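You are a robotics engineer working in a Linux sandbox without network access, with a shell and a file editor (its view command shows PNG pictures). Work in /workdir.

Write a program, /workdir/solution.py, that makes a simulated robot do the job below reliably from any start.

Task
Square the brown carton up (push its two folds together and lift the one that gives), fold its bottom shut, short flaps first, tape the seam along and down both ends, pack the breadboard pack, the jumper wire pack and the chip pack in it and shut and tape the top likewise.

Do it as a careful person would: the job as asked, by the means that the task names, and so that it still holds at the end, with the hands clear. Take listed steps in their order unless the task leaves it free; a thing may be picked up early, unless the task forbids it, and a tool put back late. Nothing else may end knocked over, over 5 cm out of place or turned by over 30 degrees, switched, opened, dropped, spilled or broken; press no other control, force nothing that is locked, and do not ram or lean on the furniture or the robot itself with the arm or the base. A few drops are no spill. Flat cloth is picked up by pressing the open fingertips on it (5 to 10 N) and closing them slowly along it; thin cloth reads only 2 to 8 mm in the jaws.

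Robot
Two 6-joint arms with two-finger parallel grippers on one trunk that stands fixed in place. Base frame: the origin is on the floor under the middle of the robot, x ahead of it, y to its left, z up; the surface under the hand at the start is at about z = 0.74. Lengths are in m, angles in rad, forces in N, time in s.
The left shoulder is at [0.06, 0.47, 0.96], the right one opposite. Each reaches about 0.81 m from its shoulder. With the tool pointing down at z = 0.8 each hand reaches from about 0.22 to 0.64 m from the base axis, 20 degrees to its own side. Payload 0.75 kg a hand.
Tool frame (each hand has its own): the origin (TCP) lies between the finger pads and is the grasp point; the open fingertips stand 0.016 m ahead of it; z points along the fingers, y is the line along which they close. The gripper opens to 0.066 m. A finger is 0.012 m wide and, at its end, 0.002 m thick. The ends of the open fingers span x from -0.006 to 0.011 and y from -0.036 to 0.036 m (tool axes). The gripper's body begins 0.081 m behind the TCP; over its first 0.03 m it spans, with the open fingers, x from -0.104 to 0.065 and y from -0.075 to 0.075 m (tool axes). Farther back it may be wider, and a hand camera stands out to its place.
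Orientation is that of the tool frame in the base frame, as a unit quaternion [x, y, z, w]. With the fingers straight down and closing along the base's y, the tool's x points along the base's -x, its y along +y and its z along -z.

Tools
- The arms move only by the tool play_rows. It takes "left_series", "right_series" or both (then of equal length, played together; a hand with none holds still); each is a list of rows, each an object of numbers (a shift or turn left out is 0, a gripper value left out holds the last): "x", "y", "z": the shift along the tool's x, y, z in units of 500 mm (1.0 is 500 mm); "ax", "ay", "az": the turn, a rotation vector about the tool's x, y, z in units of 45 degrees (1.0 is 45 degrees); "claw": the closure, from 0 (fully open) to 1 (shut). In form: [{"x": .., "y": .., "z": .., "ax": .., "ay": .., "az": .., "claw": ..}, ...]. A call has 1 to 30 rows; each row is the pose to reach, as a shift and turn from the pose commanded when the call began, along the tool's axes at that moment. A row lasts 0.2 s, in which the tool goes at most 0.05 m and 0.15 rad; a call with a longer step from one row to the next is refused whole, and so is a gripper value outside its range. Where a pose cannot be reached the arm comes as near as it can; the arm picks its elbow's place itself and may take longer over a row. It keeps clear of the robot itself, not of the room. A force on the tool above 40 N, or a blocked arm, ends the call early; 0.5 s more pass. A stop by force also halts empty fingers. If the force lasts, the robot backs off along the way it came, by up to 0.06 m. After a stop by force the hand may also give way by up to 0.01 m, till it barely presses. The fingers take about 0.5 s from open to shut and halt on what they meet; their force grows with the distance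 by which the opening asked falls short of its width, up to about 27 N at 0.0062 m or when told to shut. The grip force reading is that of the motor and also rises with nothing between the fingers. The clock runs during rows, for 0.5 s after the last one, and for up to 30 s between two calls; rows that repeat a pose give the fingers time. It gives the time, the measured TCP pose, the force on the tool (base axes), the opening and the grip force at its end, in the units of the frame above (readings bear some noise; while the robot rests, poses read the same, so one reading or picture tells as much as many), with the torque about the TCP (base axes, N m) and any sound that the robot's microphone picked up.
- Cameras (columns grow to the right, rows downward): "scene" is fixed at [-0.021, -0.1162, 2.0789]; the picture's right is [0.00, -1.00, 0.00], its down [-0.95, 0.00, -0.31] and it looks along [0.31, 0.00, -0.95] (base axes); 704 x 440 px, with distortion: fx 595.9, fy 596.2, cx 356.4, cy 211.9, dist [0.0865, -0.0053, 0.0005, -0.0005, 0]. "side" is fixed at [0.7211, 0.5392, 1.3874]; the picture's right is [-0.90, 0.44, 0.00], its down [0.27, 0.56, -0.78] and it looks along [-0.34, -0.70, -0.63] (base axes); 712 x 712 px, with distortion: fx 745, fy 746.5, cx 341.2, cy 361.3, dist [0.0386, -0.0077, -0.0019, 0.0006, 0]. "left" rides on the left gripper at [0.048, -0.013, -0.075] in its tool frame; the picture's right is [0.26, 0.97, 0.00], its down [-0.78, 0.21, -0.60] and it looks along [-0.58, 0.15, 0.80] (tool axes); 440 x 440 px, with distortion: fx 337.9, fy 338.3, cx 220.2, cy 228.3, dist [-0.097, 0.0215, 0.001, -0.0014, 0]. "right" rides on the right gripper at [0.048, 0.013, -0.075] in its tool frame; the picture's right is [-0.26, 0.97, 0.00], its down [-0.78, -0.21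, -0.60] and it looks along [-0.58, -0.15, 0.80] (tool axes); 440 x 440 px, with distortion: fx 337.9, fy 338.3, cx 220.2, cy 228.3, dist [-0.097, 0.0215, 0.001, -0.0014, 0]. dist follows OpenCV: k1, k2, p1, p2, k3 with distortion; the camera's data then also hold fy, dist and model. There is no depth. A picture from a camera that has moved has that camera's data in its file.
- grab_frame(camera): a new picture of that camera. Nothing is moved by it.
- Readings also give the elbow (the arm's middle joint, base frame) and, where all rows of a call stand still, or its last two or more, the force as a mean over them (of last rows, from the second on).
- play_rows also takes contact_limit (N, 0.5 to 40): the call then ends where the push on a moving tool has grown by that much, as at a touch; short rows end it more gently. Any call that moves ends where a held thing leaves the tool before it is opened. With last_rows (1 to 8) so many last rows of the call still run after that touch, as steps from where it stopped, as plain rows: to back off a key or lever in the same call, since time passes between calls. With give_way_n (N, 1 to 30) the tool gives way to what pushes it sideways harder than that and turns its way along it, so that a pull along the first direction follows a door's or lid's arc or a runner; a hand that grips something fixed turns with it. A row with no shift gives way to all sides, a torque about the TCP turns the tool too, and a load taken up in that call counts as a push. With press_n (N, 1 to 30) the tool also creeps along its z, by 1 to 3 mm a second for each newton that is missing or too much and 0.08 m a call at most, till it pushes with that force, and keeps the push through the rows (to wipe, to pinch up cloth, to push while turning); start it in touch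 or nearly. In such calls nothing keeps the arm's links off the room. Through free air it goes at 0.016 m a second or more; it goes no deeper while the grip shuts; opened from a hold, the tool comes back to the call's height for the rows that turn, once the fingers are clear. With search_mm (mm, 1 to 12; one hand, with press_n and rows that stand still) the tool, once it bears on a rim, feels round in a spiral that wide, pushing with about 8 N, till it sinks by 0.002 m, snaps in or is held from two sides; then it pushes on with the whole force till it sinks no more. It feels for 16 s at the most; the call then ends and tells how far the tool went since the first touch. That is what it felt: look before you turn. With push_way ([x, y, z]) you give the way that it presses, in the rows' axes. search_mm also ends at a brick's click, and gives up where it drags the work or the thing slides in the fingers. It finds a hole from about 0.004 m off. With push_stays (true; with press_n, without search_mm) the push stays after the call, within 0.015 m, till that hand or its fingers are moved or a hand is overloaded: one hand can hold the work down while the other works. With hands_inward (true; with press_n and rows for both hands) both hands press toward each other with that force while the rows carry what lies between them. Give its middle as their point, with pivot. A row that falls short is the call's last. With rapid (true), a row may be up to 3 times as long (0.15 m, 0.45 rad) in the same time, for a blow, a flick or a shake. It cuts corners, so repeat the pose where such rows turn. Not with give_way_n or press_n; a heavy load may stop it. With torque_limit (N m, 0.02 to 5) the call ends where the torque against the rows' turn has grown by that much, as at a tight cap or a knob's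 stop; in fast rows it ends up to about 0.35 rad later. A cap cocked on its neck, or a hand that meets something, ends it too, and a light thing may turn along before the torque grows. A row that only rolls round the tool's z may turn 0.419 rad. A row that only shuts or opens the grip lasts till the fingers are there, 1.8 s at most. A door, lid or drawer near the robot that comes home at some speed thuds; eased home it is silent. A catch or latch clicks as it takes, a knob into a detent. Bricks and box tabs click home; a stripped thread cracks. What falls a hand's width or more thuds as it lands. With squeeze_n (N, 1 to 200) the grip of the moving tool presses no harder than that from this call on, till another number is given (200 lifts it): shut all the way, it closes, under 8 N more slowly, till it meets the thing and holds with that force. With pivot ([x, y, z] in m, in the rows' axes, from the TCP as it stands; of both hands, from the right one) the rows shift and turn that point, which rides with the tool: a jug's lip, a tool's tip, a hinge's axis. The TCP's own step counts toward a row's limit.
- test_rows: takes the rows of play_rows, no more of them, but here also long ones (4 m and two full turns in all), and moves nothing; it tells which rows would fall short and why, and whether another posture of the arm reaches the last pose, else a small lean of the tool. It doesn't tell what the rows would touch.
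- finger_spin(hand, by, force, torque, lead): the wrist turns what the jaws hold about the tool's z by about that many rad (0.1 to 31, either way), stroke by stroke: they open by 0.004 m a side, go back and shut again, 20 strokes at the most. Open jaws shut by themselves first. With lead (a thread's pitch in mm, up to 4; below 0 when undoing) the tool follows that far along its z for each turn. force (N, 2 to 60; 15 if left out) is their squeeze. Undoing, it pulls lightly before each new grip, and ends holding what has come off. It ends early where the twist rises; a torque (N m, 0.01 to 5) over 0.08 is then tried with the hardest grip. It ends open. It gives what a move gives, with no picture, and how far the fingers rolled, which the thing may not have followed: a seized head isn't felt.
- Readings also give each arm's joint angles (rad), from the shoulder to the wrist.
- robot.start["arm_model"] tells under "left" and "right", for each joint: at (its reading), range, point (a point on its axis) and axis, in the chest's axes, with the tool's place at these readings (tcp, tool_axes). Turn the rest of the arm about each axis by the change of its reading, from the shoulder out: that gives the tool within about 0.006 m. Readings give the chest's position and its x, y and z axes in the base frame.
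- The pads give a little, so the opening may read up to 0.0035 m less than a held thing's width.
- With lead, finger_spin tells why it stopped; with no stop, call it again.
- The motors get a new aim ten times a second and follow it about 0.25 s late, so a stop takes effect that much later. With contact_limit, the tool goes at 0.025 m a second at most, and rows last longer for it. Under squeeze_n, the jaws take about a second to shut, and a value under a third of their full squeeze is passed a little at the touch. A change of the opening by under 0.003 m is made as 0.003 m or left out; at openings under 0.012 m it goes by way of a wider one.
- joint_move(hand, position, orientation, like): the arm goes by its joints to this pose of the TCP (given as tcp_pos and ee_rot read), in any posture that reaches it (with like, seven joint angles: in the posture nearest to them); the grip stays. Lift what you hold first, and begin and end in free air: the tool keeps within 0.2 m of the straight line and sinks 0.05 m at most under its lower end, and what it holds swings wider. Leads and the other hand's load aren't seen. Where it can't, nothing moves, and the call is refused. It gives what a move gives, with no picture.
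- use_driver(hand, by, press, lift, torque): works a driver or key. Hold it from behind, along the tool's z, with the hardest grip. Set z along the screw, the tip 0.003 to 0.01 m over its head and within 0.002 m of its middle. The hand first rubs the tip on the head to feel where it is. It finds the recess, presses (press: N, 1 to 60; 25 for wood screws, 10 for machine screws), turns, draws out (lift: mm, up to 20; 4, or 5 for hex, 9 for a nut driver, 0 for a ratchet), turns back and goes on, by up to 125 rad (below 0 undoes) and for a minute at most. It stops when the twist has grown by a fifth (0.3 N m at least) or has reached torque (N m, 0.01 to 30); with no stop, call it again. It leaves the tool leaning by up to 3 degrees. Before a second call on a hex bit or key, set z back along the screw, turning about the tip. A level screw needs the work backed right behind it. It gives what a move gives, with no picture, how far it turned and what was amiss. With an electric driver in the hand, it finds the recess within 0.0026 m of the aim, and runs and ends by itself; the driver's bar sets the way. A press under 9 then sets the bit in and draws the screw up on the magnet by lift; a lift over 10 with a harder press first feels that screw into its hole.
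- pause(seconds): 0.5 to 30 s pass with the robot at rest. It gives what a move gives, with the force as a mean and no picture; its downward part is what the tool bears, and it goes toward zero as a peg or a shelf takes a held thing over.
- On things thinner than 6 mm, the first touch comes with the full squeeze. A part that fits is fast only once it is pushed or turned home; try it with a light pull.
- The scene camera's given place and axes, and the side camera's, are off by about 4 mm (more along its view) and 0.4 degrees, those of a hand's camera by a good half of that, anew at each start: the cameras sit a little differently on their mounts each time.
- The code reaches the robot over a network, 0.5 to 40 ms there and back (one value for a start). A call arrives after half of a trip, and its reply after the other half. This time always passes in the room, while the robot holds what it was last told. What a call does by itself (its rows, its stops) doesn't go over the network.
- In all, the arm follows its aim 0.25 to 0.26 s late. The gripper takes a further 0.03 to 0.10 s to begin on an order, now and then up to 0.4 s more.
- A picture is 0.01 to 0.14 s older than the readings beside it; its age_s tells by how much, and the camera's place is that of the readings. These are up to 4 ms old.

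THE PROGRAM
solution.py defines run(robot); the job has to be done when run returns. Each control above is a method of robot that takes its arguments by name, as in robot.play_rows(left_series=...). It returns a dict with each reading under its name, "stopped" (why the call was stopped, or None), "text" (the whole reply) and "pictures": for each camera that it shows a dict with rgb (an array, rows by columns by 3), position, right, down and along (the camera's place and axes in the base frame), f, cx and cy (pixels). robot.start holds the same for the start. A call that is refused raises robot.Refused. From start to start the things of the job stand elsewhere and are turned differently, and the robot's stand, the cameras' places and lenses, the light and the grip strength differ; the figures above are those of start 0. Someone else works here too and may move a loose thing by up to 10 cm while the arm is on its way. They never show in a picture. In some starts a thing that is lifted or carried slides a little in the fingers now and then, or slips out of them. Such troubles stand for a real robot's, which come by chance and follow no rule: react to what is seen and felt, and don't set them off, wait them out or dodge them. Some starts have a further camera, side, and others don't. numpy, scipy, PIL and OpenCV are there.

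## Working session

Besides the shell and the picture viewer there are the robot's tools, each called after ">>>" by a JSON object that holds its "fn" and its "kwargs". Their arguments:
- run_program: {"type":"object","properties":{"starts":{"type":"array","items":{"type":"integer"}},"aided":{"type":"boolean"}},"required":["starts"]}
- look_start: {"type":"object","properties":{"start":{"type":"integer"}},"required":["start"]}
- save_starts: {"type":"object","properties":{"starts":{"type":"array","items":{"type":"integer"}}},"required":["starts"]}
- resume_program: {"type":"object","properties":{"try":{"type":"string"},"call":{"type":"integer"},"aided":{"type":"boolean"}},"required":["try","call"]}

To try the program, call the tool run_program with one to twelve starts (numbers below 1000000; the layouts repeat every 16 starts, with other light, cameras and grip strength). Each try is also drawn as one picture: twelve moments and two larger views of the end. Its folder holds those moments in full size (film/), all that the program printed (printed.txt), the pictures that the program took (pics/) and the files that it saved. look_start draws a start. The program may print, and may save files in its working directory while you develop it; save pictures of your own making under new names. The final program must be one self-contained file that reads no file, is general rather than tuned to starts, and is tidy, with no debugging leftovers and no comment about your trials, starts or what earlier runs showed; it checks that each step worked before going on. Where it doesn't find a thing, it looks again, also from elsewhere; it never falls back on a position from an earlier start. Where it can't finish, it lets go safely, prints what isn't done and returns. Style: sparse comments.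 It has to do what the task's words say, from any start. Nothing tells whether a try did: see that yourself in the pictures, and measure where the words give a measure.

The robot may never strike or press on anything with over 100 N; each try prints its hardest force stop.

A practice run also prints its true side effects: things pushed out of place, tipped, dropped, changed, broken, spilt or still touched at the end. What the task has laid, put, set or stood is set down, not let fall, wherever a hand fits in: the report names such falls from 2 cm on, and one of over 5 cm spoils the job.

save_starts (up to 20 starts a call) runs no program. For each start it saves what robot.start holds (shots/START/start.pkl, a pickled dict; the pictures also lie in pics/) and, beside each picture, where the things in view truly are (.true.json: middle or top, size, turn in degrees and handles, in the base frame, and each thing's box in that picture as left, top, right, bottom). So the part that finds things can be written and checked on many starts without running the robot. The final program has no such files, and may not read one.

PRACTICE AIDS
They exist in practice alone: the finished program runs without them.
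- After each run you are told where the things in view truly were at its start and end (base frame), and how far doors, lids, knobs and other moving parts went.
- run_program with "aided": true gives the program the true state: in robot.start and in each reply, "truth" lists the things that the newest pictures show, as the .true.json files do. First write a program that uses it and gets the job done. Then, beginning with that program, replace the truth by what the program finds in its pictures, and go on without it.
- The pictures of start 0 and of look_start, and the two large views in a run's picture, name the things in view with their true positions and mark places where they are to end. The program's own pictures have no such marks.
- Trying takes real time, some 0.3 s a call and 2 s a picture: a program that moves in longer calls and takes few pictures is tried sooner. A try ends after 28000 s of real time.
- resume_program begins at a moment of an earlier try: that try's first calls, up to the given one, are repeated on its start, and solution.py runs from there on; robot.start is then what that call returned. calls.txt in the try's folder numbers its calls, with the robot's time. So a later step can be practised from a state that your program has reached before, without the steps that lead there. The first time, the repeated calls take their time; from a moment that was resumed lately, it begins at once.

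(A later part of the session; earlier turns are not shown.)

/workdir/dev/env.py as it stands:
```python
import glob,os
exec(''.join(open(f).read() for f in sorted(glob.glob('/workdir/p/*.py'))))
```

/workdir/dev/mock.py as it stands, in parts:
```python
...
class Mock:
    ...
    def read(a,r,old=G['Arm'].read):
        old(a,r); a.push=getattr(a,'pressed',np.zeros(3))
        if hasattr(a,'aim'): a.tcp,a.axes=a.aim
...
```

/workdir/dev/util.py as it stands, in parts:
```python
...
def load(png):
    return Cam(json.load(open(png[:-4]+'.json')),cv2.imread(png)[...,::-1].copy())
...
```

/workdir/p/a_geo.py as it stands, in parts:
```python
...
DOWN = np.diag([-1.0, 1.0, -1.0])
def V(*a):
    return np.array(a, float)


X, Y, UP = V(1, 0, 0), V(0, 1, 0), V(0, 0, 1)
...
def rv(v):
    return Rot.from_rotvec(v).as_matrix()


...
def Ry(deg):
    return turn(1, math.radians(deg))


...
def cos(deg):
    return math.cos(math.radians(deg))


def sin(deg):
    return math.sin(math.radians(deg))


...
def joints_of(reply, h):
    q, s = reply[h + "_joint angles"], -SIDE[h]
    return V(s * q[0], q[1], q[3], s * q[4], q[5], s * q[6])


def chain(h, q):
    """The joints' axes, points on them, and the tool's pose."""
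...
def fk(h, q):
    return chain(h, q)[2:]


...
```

```bash
cd /workdir; ls runs | tail -8; python3 - <<'E'
import pickle,numpy as np
for s in (2,7):
    L=pickle.load(open(f'runs/050_start{s}/log.pkl','rb'))
    print(s,len(L))
    for e in L:
        if e[0]=='move':
            T={t['name']:t for t in e[2].get('truth',[])}
            a=T.get('jumper wire pack'); g=T.get('red tape gun')
            print('m',e[3],e[2]['left_width'],e[2]['right_width'],a and (a['centre'],a.get('yaw'),a.get('tilt')),g and (g['centre'],g.get('yaw'),g.get('tilt')))
        else: print('p',e[1],e[2],end=' ; ')
    print(a,g)
    break
E
```

```text
044_start6
045_start6
046_start6
047_start6
048_start6
049_start6
050_start2
050_start7
2 55
m 1 0.0659 0.0659 ([0.411, 0.013, 0.753], -96.0, 0) ([0.414, -0.511, 0.769], 10.0, 0)
m 2 0.0659 0.0659 ([0.411, 0.013, 0.753], -96.0, 0) ([0.414, -0.511, 0.769], 10.0, 0)
p 3 scene ; p 4 side ; m 5 0.0659 0.0659 ([0.411, 0.013, 0.753], -96.0, 0) ([0.414, -0.511, 0.769], 10.0, 0)
p 6 left ; p 7 right ; m 8 0.0659 0.0659 ([0.411, 0.013, 0.753], -96.0, 0) ([0.414, -0.511, 0.769], 10.0, 0)
p 9 left ; p 10 right ; m 11 0.0659 0.0659 ([0.411, 0.013, 0.753], -96.0, 0) ([0.414, -0.511, 0.769], 10.0, 0)
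p 12 left ; p 13 right ; m 14 0.0659 0.0659 ([0.411, 0.013, 0.753], -96.0, 0) ([0.414, -0.511, 0.769], 10.0, 0)
p 15 left ; p 16 right ; m 17 0.0659 0.0659 ([0.411, 0.013, 0.753], -96.0, 0) ([0.414, -0.511, 0.769], 10.0, 0)
p 18 side ; p 19 scene ; m 20 0.0659 0.0659 ([0.411, 0.013, 0.753], -96.0, 0) ([0.414, -0.511, 0.769], 10.0, 0)
p 21 left ; p 22 right ; p 23 side ; m 24 0.0659 0.0659 ([0.411, 0.013, 0.753], -96.0, 0) ([0.414, -0.511, 0.769], 10.0, 0)
m 25 0.0659 0.0659 ([0.411, 0.013, 0.753], -96.0, 0) ([0.414, -0.511, 0.769], 10.0, 0)
m 26 0.0434 0.0221 ([0.409, 0.011, 0.757], -94.0, 0) ([0.415, -0.513, 0.769], 11.0, 0)
m 27 0.0434 0.0218 ([0.406, 0.013, 0.882], -96.0, 1) ([0.397, -0.507, 1.003], 13.0, 6)
p 28 scene ; m 29 0.0434 0.0218 ([0.324, 0.162, 0.971], -7.0, 18) ([0.426, -0.275, 1.002], -9.0, 36)
p 30 scene ; m 31 0.0434 0.0218 ([0.345, 0.082, 0.88], 5.0, 17) ([0.367, -0.368, 1.023], 4.0, 16)
m 32 0.0434 0.0218 ([0.466, 0.11, 0.958], 90.0, 37) ([0.332, -0.341, 1.051], 26.0, 41)
m 33 0.0434 0.0218 ([0.479, 0.133, 0.92], 86.0, 55) ([0.4, -0.307, 0.996], 2.0, 35)
m 34 0.0434 0.0218 ([0.41, 0.155, 0.942], -108.0, 32) ([0.335, -0.283, 1.081], 14.0, 17)
m 35 0.0434 0.0218 ([0.411, 0.192, 0.982], -59.0, 38) ([0.406, -0.239, 1.052], 15.0, 8)
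p 36 scene ; m 37 0.0429 0.0218 ([0.503, 0.003, 0.991], 24.0, 70) ([0.447, -0.303, 1.055], 21.0, 6)
m 38 0.0429 0.0218 ([0.424, 0.042, 0.936], -20.0, 34) ([0.416, -0.299, 1.06], 8.0, 10)
m 39 0.0427 0.0218 ([0.355, 0.113, 0.995], 66.0, 67) ([0.377, -0.276, 1.069], -15.0, 15)
m 40 0.0427 0.0218 ([0.334, 0.098, 0.901], -8.0, 24) ([0.38, -0.326, 1.002], 4.0, 19)
m 41 0.0427 0.0218 ([0.322, 0.172, 0.94], 80.0, 26) ([0.321, -0.381, 1.025], 34.0, 3)
p 42 scene ; m 43 0.0427 0.0218 ([0.462, 0.114, 0.918], -5.0, 71) ([0.356, -0.285, 1.035], 24.0, 11)
m 44 0.0427 0.0218 ([0.371, 0.19, 0.969], -107.0, 39) ([0.446, -0.385, 1.061], 34.0, 25)
m 45 0.0427 0.0218 ([0.487, 0.199, 0.97], -19.0, 38) ([0.367, -0.293, 1.048], 4.0, 1)
m 46 0.0427 0.0218 ([0.382, 0.099, 0.928], -131.0, 61) ([0.351, -0.339, 1.082], 25.0, 14)
m 47 0.0427 0.0218 ([0.437, 0.161, 0.997], 39.0, 40) ([0.403, -0.233, 1.026], 20.0, 10)
p 48 scene ; m 49 0.0427 0.0218 ([0.489, 0.042, 0.983], -30.0, 46) ([0.365, -0.345, 1.066], 33.0, 43)
m 50 0.0427 0.0218 ([0.47, 0.166, 0.924], -24.0, 45) ([0.407, -0.364, 1.001], 7.0, 39)
m 51 0.0427 0.0218 ([0.504, 0.094, 0.926], -128.0, 56) ([0.42, -0.368, 1.02], 33.0, 7)
m 52 0.0426 0.0218 ([0.5, 0.088, 0.878], 63.0, 27) ([0.325, -0.243, 1.023], 36.0, 41)
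m 53 0.0426 0.0218 ([0.507, 0.065, 0.943], -97.0, 36) ([0.471, -0.242, 1.083], -1.0, 6)
p 54 scene ; m 55 0.0426 0.0218 ([0.514, 0.119, 0.963], 26.0, 52) ([0.365, -0.362, 0.999], 5.0, 44)
{'name': 'jumper wire pack', 'centre': [0.514, 0.119, 0.963], 'size': [0.086, 0.044, 0.026], 'yaw': 26.0, 'tilt': 52, 'foot_top_z': [0.937, 0.988]} {'name': 'red tape gun', 'centre': [0.365, -0.362, 0.999], 'size': [0.307, 0.125, 0.058], 'yaw': 5.0, 'tilt': 44, 'foot_top_z': [0.87, 1.129], 'handles': [[0.3, -0.385, 1.065]]}
```

```bash
cd /workdir; cat > dev/calfit.py <<'E'
exec(open('dev/env.py').read())
import pickle
np.set_printoptions(precision=2,suppress=True,linewidth=160)
def grav(h,q,load=0.0):
    axes,pts,p,R=chain(h,q); el,wr=pts[2],pts[3]; S=pts[0]
    ms=[(1.0,(S+el)/2,2),(0.9,(el+wr)/2,4),(1.0,wr+R[:,2]*0.07,6),(load,p,6)]
    t=np.zeros(6)
    for m,c,n in ms: t[:n]+=np.cross(axes[:n],c-pts[:n])@(-UP*9.81*m)
    return t
def data(s,h,name):
    L=pickle.load(open(f'runs/050_start{s}/log.pkl','rb')); D=[]; prev=None
    for e in L:
        if e[0]!='move': continue
        q=joints_of(e[2],h); T={t['name']:t for t in e[2].get('truth',[])}
        if e[3]>28 and name in T:
            D.append((q,np.sign(q-prev),T[name],V(*e[2][h+'_tcp_pos']),Rot.from_quat(e[2][h+'_ee_rot']).as_matrix()))
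        prev=q
    return D
for s in (2,7):
  for h,name in (('left','jumper wire pack'),('right','red tape gun')):
    D=data(s,h,name)
    if not D: print(s,h,'none'); continue
    TG0=DOWN if h=='left' else Ry(-38)@DOWN
    for mode in ('none','off','off+flex','off+back','all'):
        def res(x,raw=False):
            r=[]
            for q,sg,t,p0,R0 in D:
                dq=np.zeros(6)
                if mode!='none': dq+=x[6:12]
                if mode in('off+flex','all'): dq+=x[12:18]*grav(h,q,0.45 if h=='right' else 0.03)/10
                if mode in('off+back','all'): dq+=x[18:24]*sg
                p,R=fk(h,q+dq); pn,Rn=fk(h,q); p=p+p0-pn
                c=p+R@x[:3]; G=R@rv(x[3:6])@TG0.T; y=math.radians(t['yaw'])
                r.append(np.r_[(c-t['centre'])*1000,(math.degrees(math.acos(np.clip(G[2,2],-1,1)))-t['tilt']),np.degrees(G[1,0]*math.cos(y)-G[0,0]*math.sin(y))])
            return np.array(r) if raw else np.r_[np.ravel(r)/0.5,x[6:12]/0.05,x[12:]/0.05]
        f=least_squares(res,np.zeros(24),loss='soft_l1'); r=res(f.x,True)
        print(s,h,len(D),mode,'rms',np.sqrt((r**2).mean(0)),'obj',f.x[:3]*1000,np.degrees(f.x[3:6]))
        if mode!='none': print('     off',np.degrees(f.x[6:12]),'flex',np.degrees(f.x[12:18]),'back',np.degrees(f.x[18:]))
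E
python3 dev/calfit.py
```

```text
2 left 22 none rms [12.16  5.05  8.62  5.35  2.35] obj [-2.57 -0.72 -1.53] [ 1.44  4.   -4.2 ]
2 left 22 off rms [1.33 1.06 1.22 1.04 0.62] obj [1.46 0.32 6.43] [-2.11  6.26  0.93]
     off [ 2.16 -0.54  0.56 -6.71 -0.97  0.  ] flex [0. 0. 0. 0. 0. 0.] back [0. 0. 0. 0. 0. 0.]
2 left 22 off+flex rms [1.24 0.96 1.01 0.87 0.62] obj [1.34 0.07 7.31] [-2.31  6.3   1.3 ]
     off [ 2.32 -1.1   1.66 -7.34 -1.01  0.  ] flex [-0.    0.52 -2.13  7.24 -5.54  0.  ] back [0. 0. 0. 0. 0. 0.]
2 left 22 off+back rms [1.35 0.71 1.2  0.95 0.6 ] obj [1.36 0.05 6.74] [-2.24  6.23  1.1 ]
     off [ 2.27 -0.56  0.61 -6.96 -0.89 -0.  ] flex [-0. -0.  0.  0.  0. -0.] back [ 0.05  0.   -0.07 -0.16  0.14 -0.27]
2 left 22 all rms [1.22 0.73 1.04 0.88 0.6 ] obj [1.36 0.11 7.68] [-2.31  6.24  1.27]
     off [ 2.36 -1.08  1.49 -7.23 -0.89 -0.  ] flex [ 0.    0.47 -1.8   3.89 -4.82 -0.  ] back [ 0.06  0.02 -0.03 -0.14  0.04 -0.24]
2 right 22 none rms [1.95 2.77 1.66 0.67 0.83] obj [-21.74  14.65  28.34] [ 0.61  5.95 -2.49]
2 right 22 off rms [0.66 0.97 1.29 0.35 0.26] obj [-24.8   18.58  26.29] [-0.23  4.   -2.9 ]
     off [-0.45  0.83 -0.88  0.11  2.19 -0.  ] flex [0. 0. 0. 0. 0. 0.] back [0. 0. 0. 0. 0. 0.]
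2 right 22 off+flex rms [0.52 0.9  0.62 0.47 0.26] obj [-24.51  17.93  28.35] [-0.06  4.43 -2.88]
     off [-0.34  0.7  -2.87  0.1   1.96  0.  ] flex [ 0.   -0.5   3.4   1.5   1.93  0.  ] back [0. 0. 0. 0. 0. 0.]
2 right 22 off+back rms [0.63 0.88 0.9  0.41 0.28] obj [-24.36  18.76  26.41] [-0.23  4.06 -2.95]
     off [-0.49  0.86 -0.95  0.08  2.13 -0.  ] flex [ 0.  0.  0. -0.  0.  0.] back [-0.14 -0.14 -0.03 -0.15 -0.12 -0.13]
2 right 22 all rms [0.5  0.81 0.48 0.49 0.29] obj [-23.9   18.12  28.56] [-0.06  4.54 -2.91]
     off [-0.39  0.62 -2.93  0.11  1.86 -0.  ] flex [-0.   -0.37  3.44  0.08  1.34  0.  ] back [-0.11 -0.01  0.03 -0.14 -0.06 -0.11]
7 left 22 none rms [2.26 5.82 4.56 2.06 0.9 ] obj [5.18 1.31 8.23] [ 1.89 -0.72  2.12]
7 left 22 off rms [1.21 1.9  1.31 0.62 0.44] obj [ 5.89 -0.17 11.12] [ 2.59 -1.32  2.47]
     off [ 0.98  0.84 -1.52 -0.05  3.41  0.  ] flex [0. 0. 0. 0. 0. 0.] back [0. 0. 0. 0. 0. 0.]
7 left 22 off+flex rms [1.17 1.76 1.   0.5  0.37] obj [5.86 0.07 9.  ] [ 2.71 -1.45  1.98]
     off [ 0.74  1.82 -2.93  0.81  3.57  0.  ] flex [ -0.    -0.72   2.52 -15.65   0.94   0.  ] back [0. 0. 0. 0. 0. 0.]
7 left 22 off+back rms [1.25 1.72 1.33 0.55 0.37] obj [ 5.86  0.18 10.86] [ 2.72 -1.4   2.16]
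     off [ 0.87  0.91 -1.72  0.32  3.53  0.  ] flex [ 0.  0. -0.  0. -0.  0.] back [-0.04 -0.03  0.08  0.11 -0.18  0.05]
7 left 22 all rms [1.07 1.79 1.06 0.49 0.36] obj [5.9  0.09 9.31] [ 2.71 -1.47  1.98]
     off [ 0.76  1.72 -2.65  0.71  3.64 -0.  ] flex [ -0.    -0.59   1.66 -11.27   1.17   0.  ] back [-0.03  0.01  0.08  0.   -0.04  0.04]
7 right 22 none rms [0.99 2.11 1.59 0.56 0.56] obj [-42.28  18.79  25.7 ] [ 0.14 -0.48 -0.19]
7 right 22 off rms [0.54 0.41 0.59 0.31 0.29] obj [-40.54  17.24  27.33] [0.23 0.64 0.63]
     off [ 0.57 -0.44  0.53 -1.   -1.22 -0.  ] flex [0. 0. 0. 0. 0. 0.] back [0. 0. 0. 0. 0. 0.]
7 right 22 off+flex rms [0.44 0.39 0.31 0.29 0.29] obj [-40.6   17.6   26.55] [0.14 0.48 0.64]
     off [ 0.53 -0.37  1.58 -1.05 -1.09 -0.  ] flex [ 0.    0.15 -1.8  -0.24 -1.24  0.  ] back [0. 0. 0. 0. 0. 0.]
7 right 22 off+back rms [0.51 0.37 0.41 0.28 0.3 ] obj [-40.45  17.14  27.47] [0.3  0.67 0.62]
     off [ 0.59 -0.48  0.55 -0.98 -1.23 -0.  ] flex [-0.  0. -0. -0.  0. -0.] back [0.05 0.07 0.02 0.1  0.07 0.07]
7 right 22 all rms [0.45 0.32 0.28 0.28 0.29] obj [-40.68  17.53  26.68] [0.16 0.46 0.64]
     off [ 0.55 -0.33  1.4  -1.05 -1.04 -0.  ] flex [-0.    0.05 -1.52  1.03 -0.85 -0.  ] back [ 0.05  0.03 -0.    0.11  0.03  0.04]
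```

```bash
cd /workdir
cat dev/last.py; python3 - <<'E'
import pickle,numpy as np,cv2
for s in (2,7):
    L=pickle.load(open(f'/workdir/runs/050_start{s}/log.pkl','rb'))
    P=[e for e in L if e[0]=='pic' and e[2] in('left','right')]
    print(P[0][4].keys(),P[0][4].get('age_s'))
    im=[e[4]['rgb'][...,::-1] for e in P]
    M=np.vstack([np.hstack(im[0::2]),np.hstack(im[1::2])])
    cv2.imwrite(f'/workdir/v/c{s}.png',cv2.resize(M,None,fx=0.8,fy=0.8,interpolation=cv2.INTER_AREA))
E
```

```text
# last.py size cols spec...: spec = cam:index[:x0,y0,w]; from the newest run (or RUN)
import cv2,numpy as np,glob,sys,os
R=sorted(glob.glob('/workdir/runs/%s*'%(os.environ.get('RUN','').zfill(3) if os.environ.get('RUN') else '')))[-1]+'/pics/'
S,C=int(sys.argv[1]),int(sys.argv[2]); ims=[]
for sp in sys.argv[3:]:
    p=sp.split(':'); fs=sorted(glob.glob(R+'*_'+p[0]+'.png'),key=lambda f:int(os.path.basename(f).split('_')[0]))
    fs=eval('fs[%s]'%p[1].replace('..',':')); fs=[fs] if isinstance(fs,str) else fs
    for f in fs:
        a=cv2.imread(f)
        if len(p)>2: x,y,w=map(int,p[2].split(',')); a=a[y:y+w,x:x+w]
        a=cv2.resize(a,(S,S),interpolation=cv2.INTER_CUBIC); cv2.putText(a,os.path.basename(f)[:-4],(3,14),0,0.5,(0,255,255),1); ims.append(a)
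while len(ims)%C: ims.append(ims[0]*0)
cv2.imwrite('/workdir/v/m.png',np.vstack([np.hstack(ims[i:i+C]) for i in range(0,len(ims),C)]))
dict_keys(['position', 'right', 'down', 'along', 'f', 'cx', 'cy', 'fy', 'dist', 'model', 'age_s', 'rgb']) 0.029
dict_keys(['position', 'right', 'down', 'along', 'f', 'cx', 'cy', 'fy', 'dist', 'model', 'age_s', 'rgb']) 0.126
```

View /workdir/v/c2.png

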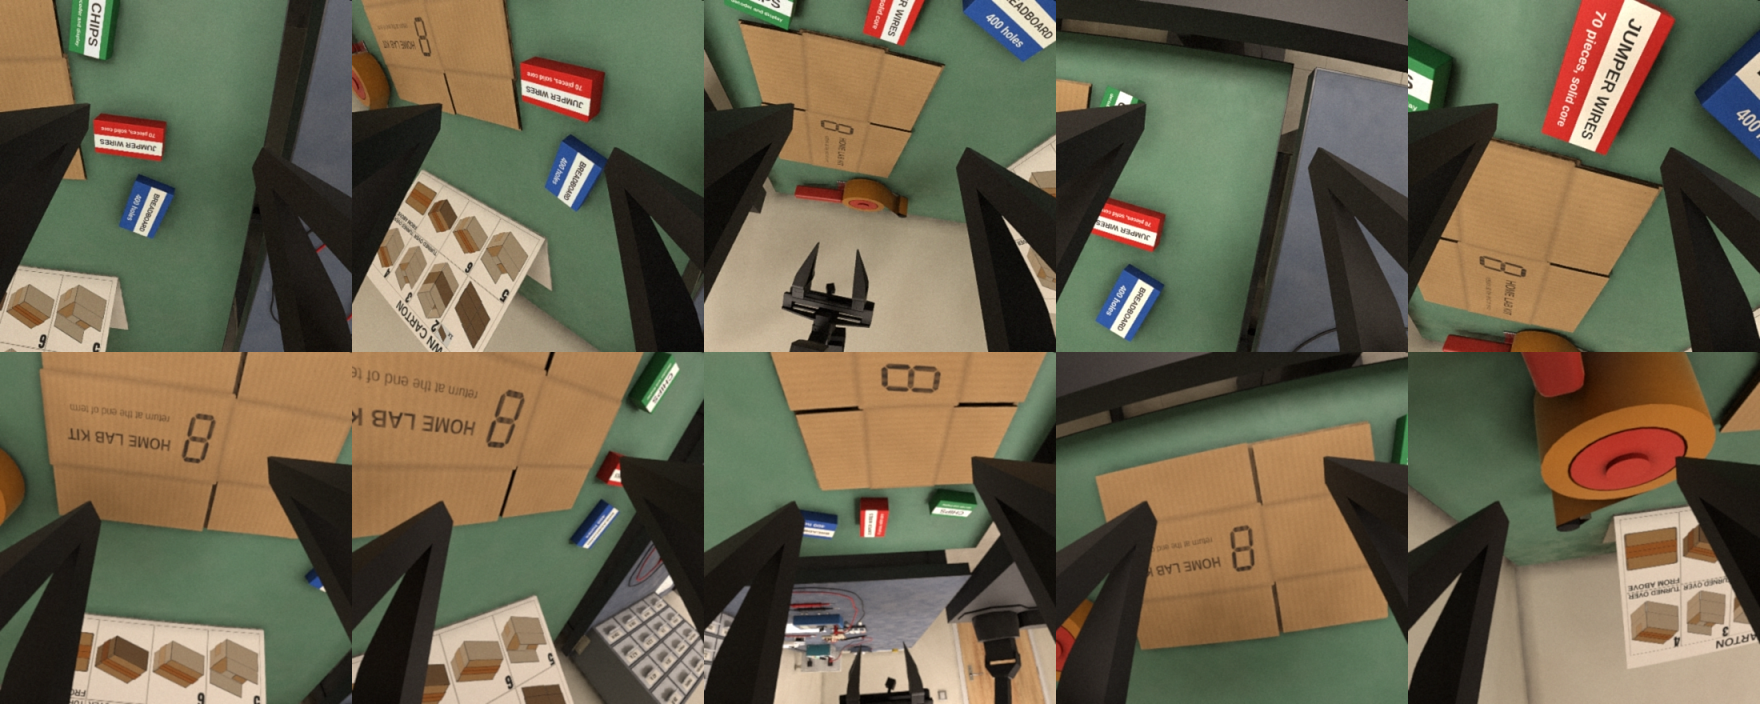

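```bash
cd /workdir; python3 - <<'E'
import cv2,numpy as np,glob
ims=[]
for n in range(16):
    a=cv2.imread(glob.glob(f'shots/{n}/pics/*scene.png')[0]); ims.append(a[90:330,210:590])
cv2.imwrite('v/m.png',np.vstack([np.hstack(ims[i:i+4]) for i in range(0,16,4)]))
E
```

```text
(no output)
```

View /workdir/v/m.png

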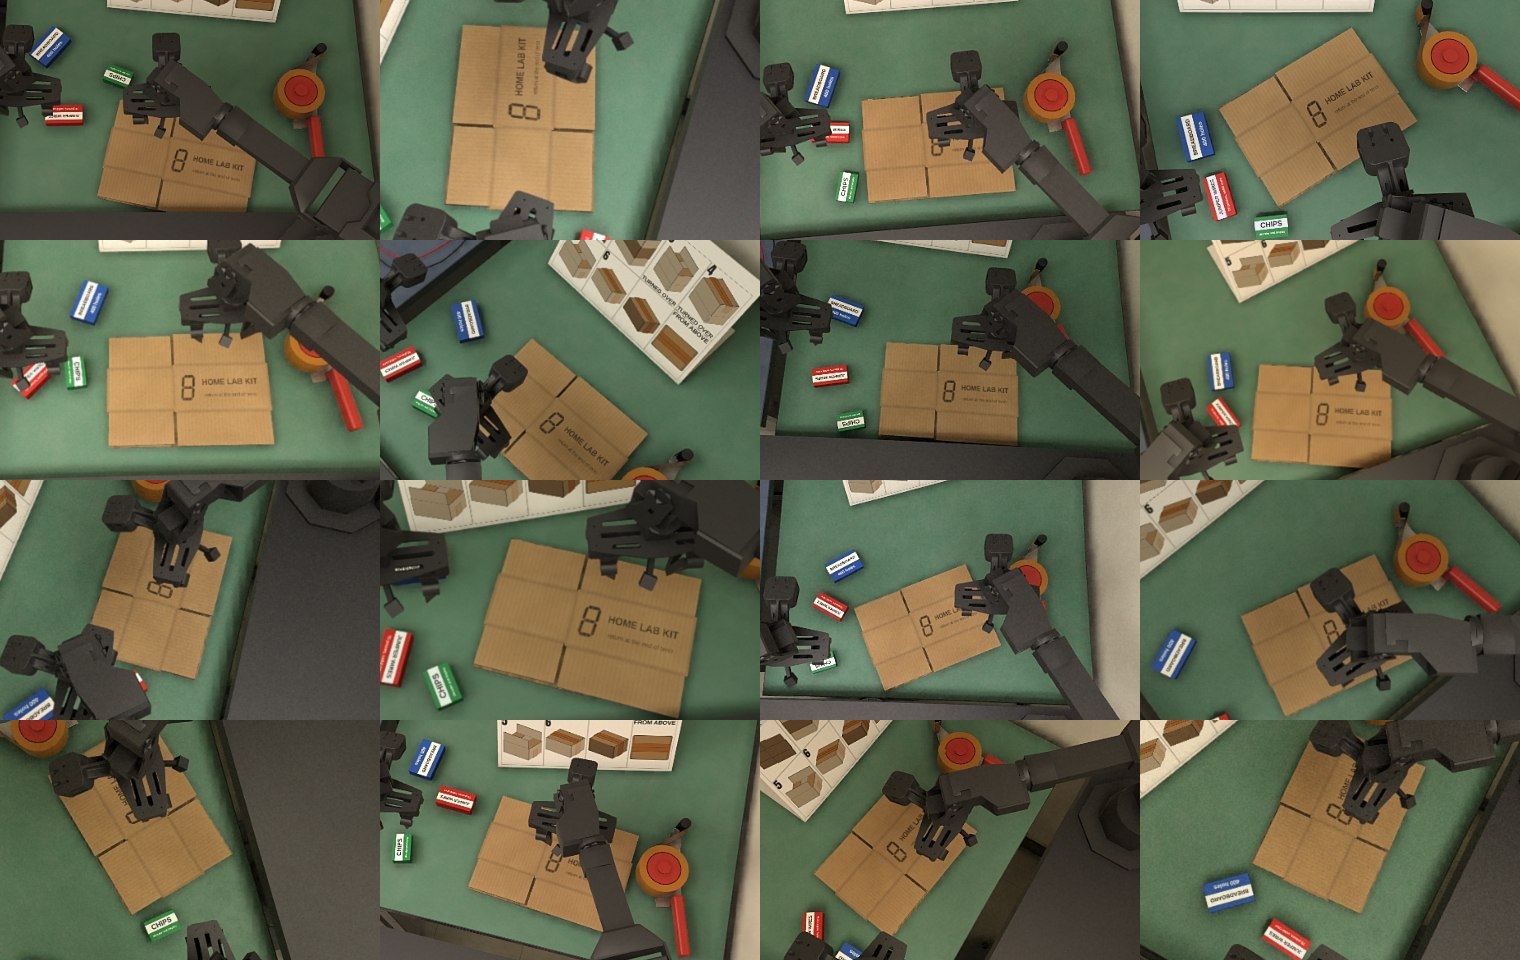

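```bash
cd /workdir; python3 - <<'E'
import pickle,numpy as np,cv2,glob
L=pickle.load(open('/workdir/runs/050_start2/log.pkl','rb'))
P=[e for e in L if e[0]=='pic' and e[2] in('left','right')]
for t in P[0][5]:
    if 'carton' in t['name']: print(t)
a=[P[7][4]['rgb'][60:380,30:430],P[8][4]['rgb'][130:440,0:400],P[4][4]['rgb'][0:260,20:330]]
cv2.imwrite('v/m.png',np.hstack([cv2.resize(x[...,::-1],(int(x.shape[1]*520/x.shape[0]),520),interpolation=cv2.INTER_CUBIC) for x in a]))
for n in range(16):
    S=pickle.load(open(f'shots/{n}/start.pkl','rb')); c=S['pictures']['scene']; l=S['pictures']['left']
    from scipy.spatial.transform import Rotation as Rot
    A=Rot.from_quat(S['left_ee_rot']).as_matrix()
    print(n,S['chest position'],np.round(c['position'],2),round(c['f']),c['rgb'].shape[:2],'|',np.round(A.T@(np.array(l['position'])-S['left_tcp_pos']),3),np.round(A.T@l['along'],2),round(l['f']),l['rgb'].shape[:2])
print(S.keys())
E
```

```text
{'name': 'brown carton', 'centre': [0.365, -0.16, 0.742], 'size': [0.2, 0.101, 0.004], 'yaw': -90.0, 'tilt': 0, 'foot_top_z': [0.74, 0.743]}
{'name': 'brown carton inside', 'top': [0.32, -0.16, 0.813], 'size': [0.188, 0.128], 'yaw': -90.0}
{'name': 'brown carton back wall', 'centre': [0.365, -0.3, 0.751], 'moves': 'turns', 'axis': [-1.0, 0.0, 0.0], 'pivot': [0.365, -0.4, 0.749], 'now': 178.0, 'shut_open': [90.0, 0.0]}
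{'name': 'brown carton back bottom flap', 'centre': [0.279, -0.3, 0.751], 'handles': [[0.251, -0.332, 0.751]], 'moves': 'turns', 'axis': [0.0, -1.0, 0.0], 'pivot': [0.314, -0.3, 0.751], 'now': 0.0, 'shut_open': [90.0, 0.0]}
{'name': 'brown carton front bottom flap', 'centre': [0.279, -0.16, 0.742], 'handles': [[0.251, -0.128, 0.742]], 'moves': 'turns', 'axis': [0.0, 1.0, 0.0], 'pivot': [0.314, -0.16, 0.742], 'now': 0.0, 'shut_open': [90.0, 0.0]}
{'name': 'brown carton back top flap', 'centre': [0.451, -0.3, 0.751], 'handles': [[0.479, -0.3, 0.751]], 'moves': 'turns', 'axis': [0.0, 1.0, 0.0], 'pivot': [0.416, -0.3, 0.751], 'now': 0.0, 'shut_open': [90.0, 0.0]}
{'name': 'brown carton left wall', 'centre': [0.365, -0.13, 0.748], 'moves': 'turns', 'axis': [-1.0, 0.0, 0.0], 'pivot': [0.365, -0.2, 0.749], 'now': 2.0, 'shut_open': [90.0, 0.0]}
{'name': 'brown carton left bottom flap', 'centre': [0.283, -0.13, 0.748], 'handles': [[0.255, -0.152, 0.749]], 'moves': 'turns', 'axis': [0.0, -1.0, 0.03], 'pivot': [0.318, -0.13, 0.748], 'now': 0.0, 'shut_open': [90.0, 0.0]}
{'name': 'brown carton front top flap', 'centre': [0.451, -0.16, 0.742], 'handles': [[0.479, -0.16, 0.742]], 'moves': 'turns', 'axis': [0.0, -1.0, 0.0], 'pivot': [0.416, -0.16, 0.742], 'now': 0.0, 'shut_open': [90.0, 0.0]}
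{'name': 'brown carton left top flap', 'centre': [0.447, -0.13, 0.748], 'handles': [[0.475, -0.13, 0.748]], 'moves': 'turns', 'axis': [0.0, 1.0, -0.03], 'pivot': [0.412, -0.13, 0.748], 'now': 0.0, 'shut_open': [90.0, 0.0]}
0 [0.0, 0.0001, 0.96] [-0.02 -0.12  2.08] 596 (440, 704) | [ 0.047 -0.013 -0.075] [-0.58  0.15  0.8 ] 338 (440, 440)
1 [-0.0001, 0.0, 0.9599] [0.3  0.15 1.67] 577 (440, 704) | [ 0.048 -0.012 -0.075] [-0.58  0.15  0.8 ] 338 (440, 440)
2 [0.0, 0.0001, 0.96] [ 0.13 -0.13  2.1 ] 596 (440, 704) | [ 0.047 -0.013 -0.075] [-0.58  0.15  0.8 ] 338 (440, 440)
3 [-0.0001, -0.0001, 0.96] [0.3  0.   1.68] 460 (440, 704) | [ 0.047 -0.013 -0.075] [-0.58  0.15  0.8 ] 338 (440, 440)
4 [0.0001, -0.0002, 0.96] [ 0.07 -0.08  1.74] 487 (440, 704) | [ 0.047 -0.013 -0.075] [-0.58  0.15  0.8 ] 338 (440, 440)
5 [0.0001, 0.0001, 0.9599] [ 0.22 -0.38  2.  ] 596 (440, 704) | [ 0.047 -0.012 -0.075] [-0.58  0.15  0.8 ] 338 (440, 440)
6 [-0.0001, -0.0001, 0.9598] [ 0.11 -0.09  1.72] 396 (440, 704) | [ 0.047 -0.013 -0.075] [-0.58  0.15  0.8 ] 338 (440, 440)
7 [0.0001, 0.0001, 0.96] [ 0.2  -0.08  1.8 ] 426 (440, 704) | [ 0.048 -0.012 -0.075] [-0.58  0.15  0.8 ] 338 (440, 440)
8 [-0.0001, -0.0, 0.9602] [0.27 0.24 1.74] 504 (440, 704) | [ 0.048 -0.012 -0.075] [-0.58  0.15  0.8 ] 338 (440, 440)
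9 [0.0, -0.0001, 0.9599] [ 0.05 -0.06  1.67] 585 (440, 704) | [ 0.048 -0.013 -0.075] [-0.58  0.15  0.8 ] 338 (440, 440)
10 [0.0, 0.0001, 0.9601] [ 0.25 -0.14  1.78] 380 (440, 704) | [ 0.047 -0.013 -0.075] [-0.58  0.15  0.8 ] 338 (440, 440)
11 [0.0, -0.0002, 0.9599] [0.35 0.01 1.75] 459 (440, 704) | [ 0.047 -0.013 -0.075] [-0.58  0.15  0.8 ] 338 (440, 440)
12 [0.0002, 0.0001, 0.9599] [ 0.41 -0.02  1.8 ] 518 (440, 704) | [ 0.047 -0.013 -0.075] [-0.58  0.15  0.8 ] 338 (440, 440)
13 [0.0, -0.0002, 0.96] [-0.   -0.32  2.04] 596 (440, 704) | [ 0.047 -0.013 -0.075] [-0.58  0.15  0.8 ] 338 (440, 440)
14 [0.0, 0.0, 0.9601] [0.3  0.07 1.73] 418 (440, 704) | [ 0.047 -0.013 -0.075] [-0.58  0.15  0.8 ] 338 (440, 440)
15 [-0.0002, 0.0001, 0.9601] [0.4  0.04 1.75] 498 (440, 704) | [ 0.048 -0.012 -0.075] [-0.58  0.15  0.8 ] 338 (440, 440)
dict_keys(['stopped', 'text', 'time_s', 'left_tcp_pos', 'left_ee_rot', 'left_contact_force', 'left_torque', 'left_width', 'left_grip_force', 'left_joint angles', 'left_elbow', 'right_tcp_pos', 'right_ee_rot', 'right_contact_force', 'right_torque', 'right_width', 'right_grip_force', 'right_joint angles', 'right_elbow', 'chest position', 'chest axes', 'pictures', 'arm_model'])
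```

View /workdir/v/m.png

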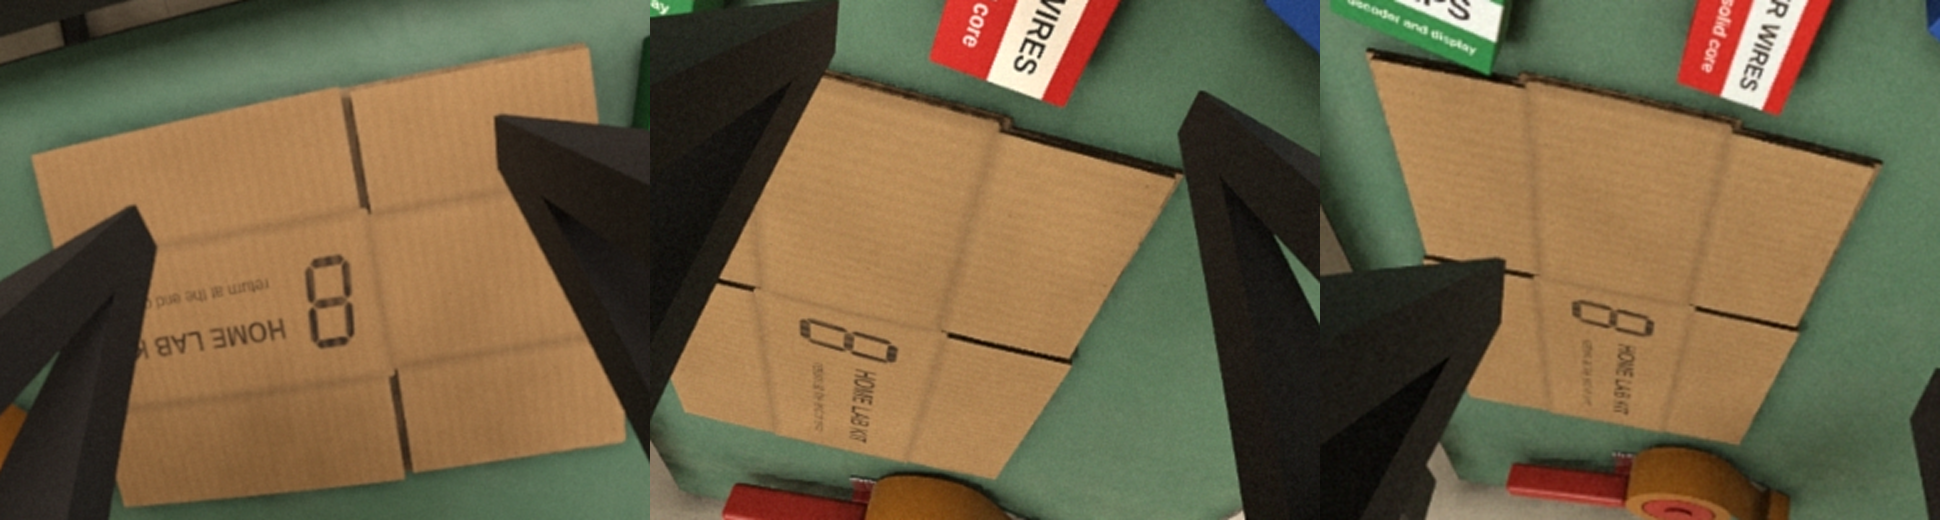

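```bash
cd /workdir; python3 - <<'E'
import cv2,numpy as np,glob
# chroma histograms per camera: x=log(R/G), y=log(B/G)
out=[]
for cam in ('scene','side','left','right'):
    H=np.zeros((400,400))
    for n in range(16):
        a=cv2.GaussianBlur(cv2.imread(glob.glob(f'shots/{n}/pics/*{cam}.png')[0])[...,::-1].astype(np.float32),(0,0),0.8)+4
        x=np.log(a[...,0]/a[...,1]); y=np.log(a[...,2]/a[...,1])
        H+=np.histogram2d(y.ravel(),x.ravel(),400,[[-2,2],[-2,2]])[0]
    im=cv2.applyColorMap((np.log1p(H)/np.log1p(H.max())*255).astype(np.uint8),cv2.COLORMAP_TURBO)
    for k in range(0,400,50): im[k,::4]=255; im[::4,k]=255
    out.append(im)
cv2.imwrite('v/m.png',np.hstack(out))
for n in range(16):
    s=''
    for cam in ('scene','side','left','right'):
        a=cv2.GaussianBlur(cv2.imread(glob.glob(f'shots/{n}/pics/*{cam}.png')[0])[...,::-1].astype(np.float32),(0,0),0.8)+4
        x=np.log(a[...,0]/a[...,1]); y=np.log(a[...,2]/a[...,1]); m=(x<-0.15)&(x>-0.6)&(y<0)
        b=(x>0.2)&(x<0.45)&(y<-0.3)&(y>-0.7)
        s+=f'| {np.median(x[m]):.2f} {np.median(y[m]):.2f} {np.median(a[...,1][m]):.0f} / {np.median(x[b]):.2f} {np.median(y[b]):.2f} '
    if n%2==0: print(n,s)
E
```

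```text
0 | -0.24 -0.30 93 / 0.29 -0.47 | -0.25 -0.30 109 / 0.27 -0.47 | -0.22 -0.23 120 / 0.27 -0.40 | -0.24 -0.31 100 / 0.28 -0.47 
2 | -0.24 -0.27 114 / 0.28 -0.43 | -0.23 -0.30 90 / 0.31 -0.47 | -0.22 -0.26 124 / 0.27 -0.43 | -0.22 -0.27 95 / 0.30 -0.43 
4 | -0.23 -0.28 133 / 0.25 -0.44 | -0.22 -0.28 137 / 0.25 -0.46 | -0.23 -0.27 165 / 0.23 -0.42 | -0.27 -0.31 112 / 0.22 -0.46 
6 | -0.28 -0.29 93 / 0.26 -0.45 | -0.28 -0.27 106 / 0.24 -0.45 | -0.26 -0.27 130 / 0.23 -0.44 | -0.34 -0.28 90 / 0.21 -0.49 
8 | -0.27 -0.26 111 / 0.25 -0.43 | -0.25 -0.29 91 / 0.29 -0.46 | -0.26 -0.27 140 / 0.23 -0.43 | -0.23 -0.30 98 / 0.29 -0.47 
10 | -0.26 -0.23 117 / 0.26 -0.39 | -0.27 -0.23 102 / 0.26 -0.40 | -0.25 -0.22 117 / 0.25 -0.40 | -0.19 -0.29 97 / 0.32 -0.45 
12 | -0.25 -0.33 105 / 0.27 -0.50 | -0.27 -0.32 111 / 0.26 -0.49 | -0.22 -0.32 113 / 0.28 -0.48 | -0.25 -0.33 91 / 0.28 -0.51 
14 | -0.21 -0.34 104 / 0.31 -0.51 | -0.27 -0.29 109 / 0.26 -0.47 | -0.21 -0.31 133 / 0.27 -0.48 | -0.18 -0.34 128 / 0.32 -0.51 
```

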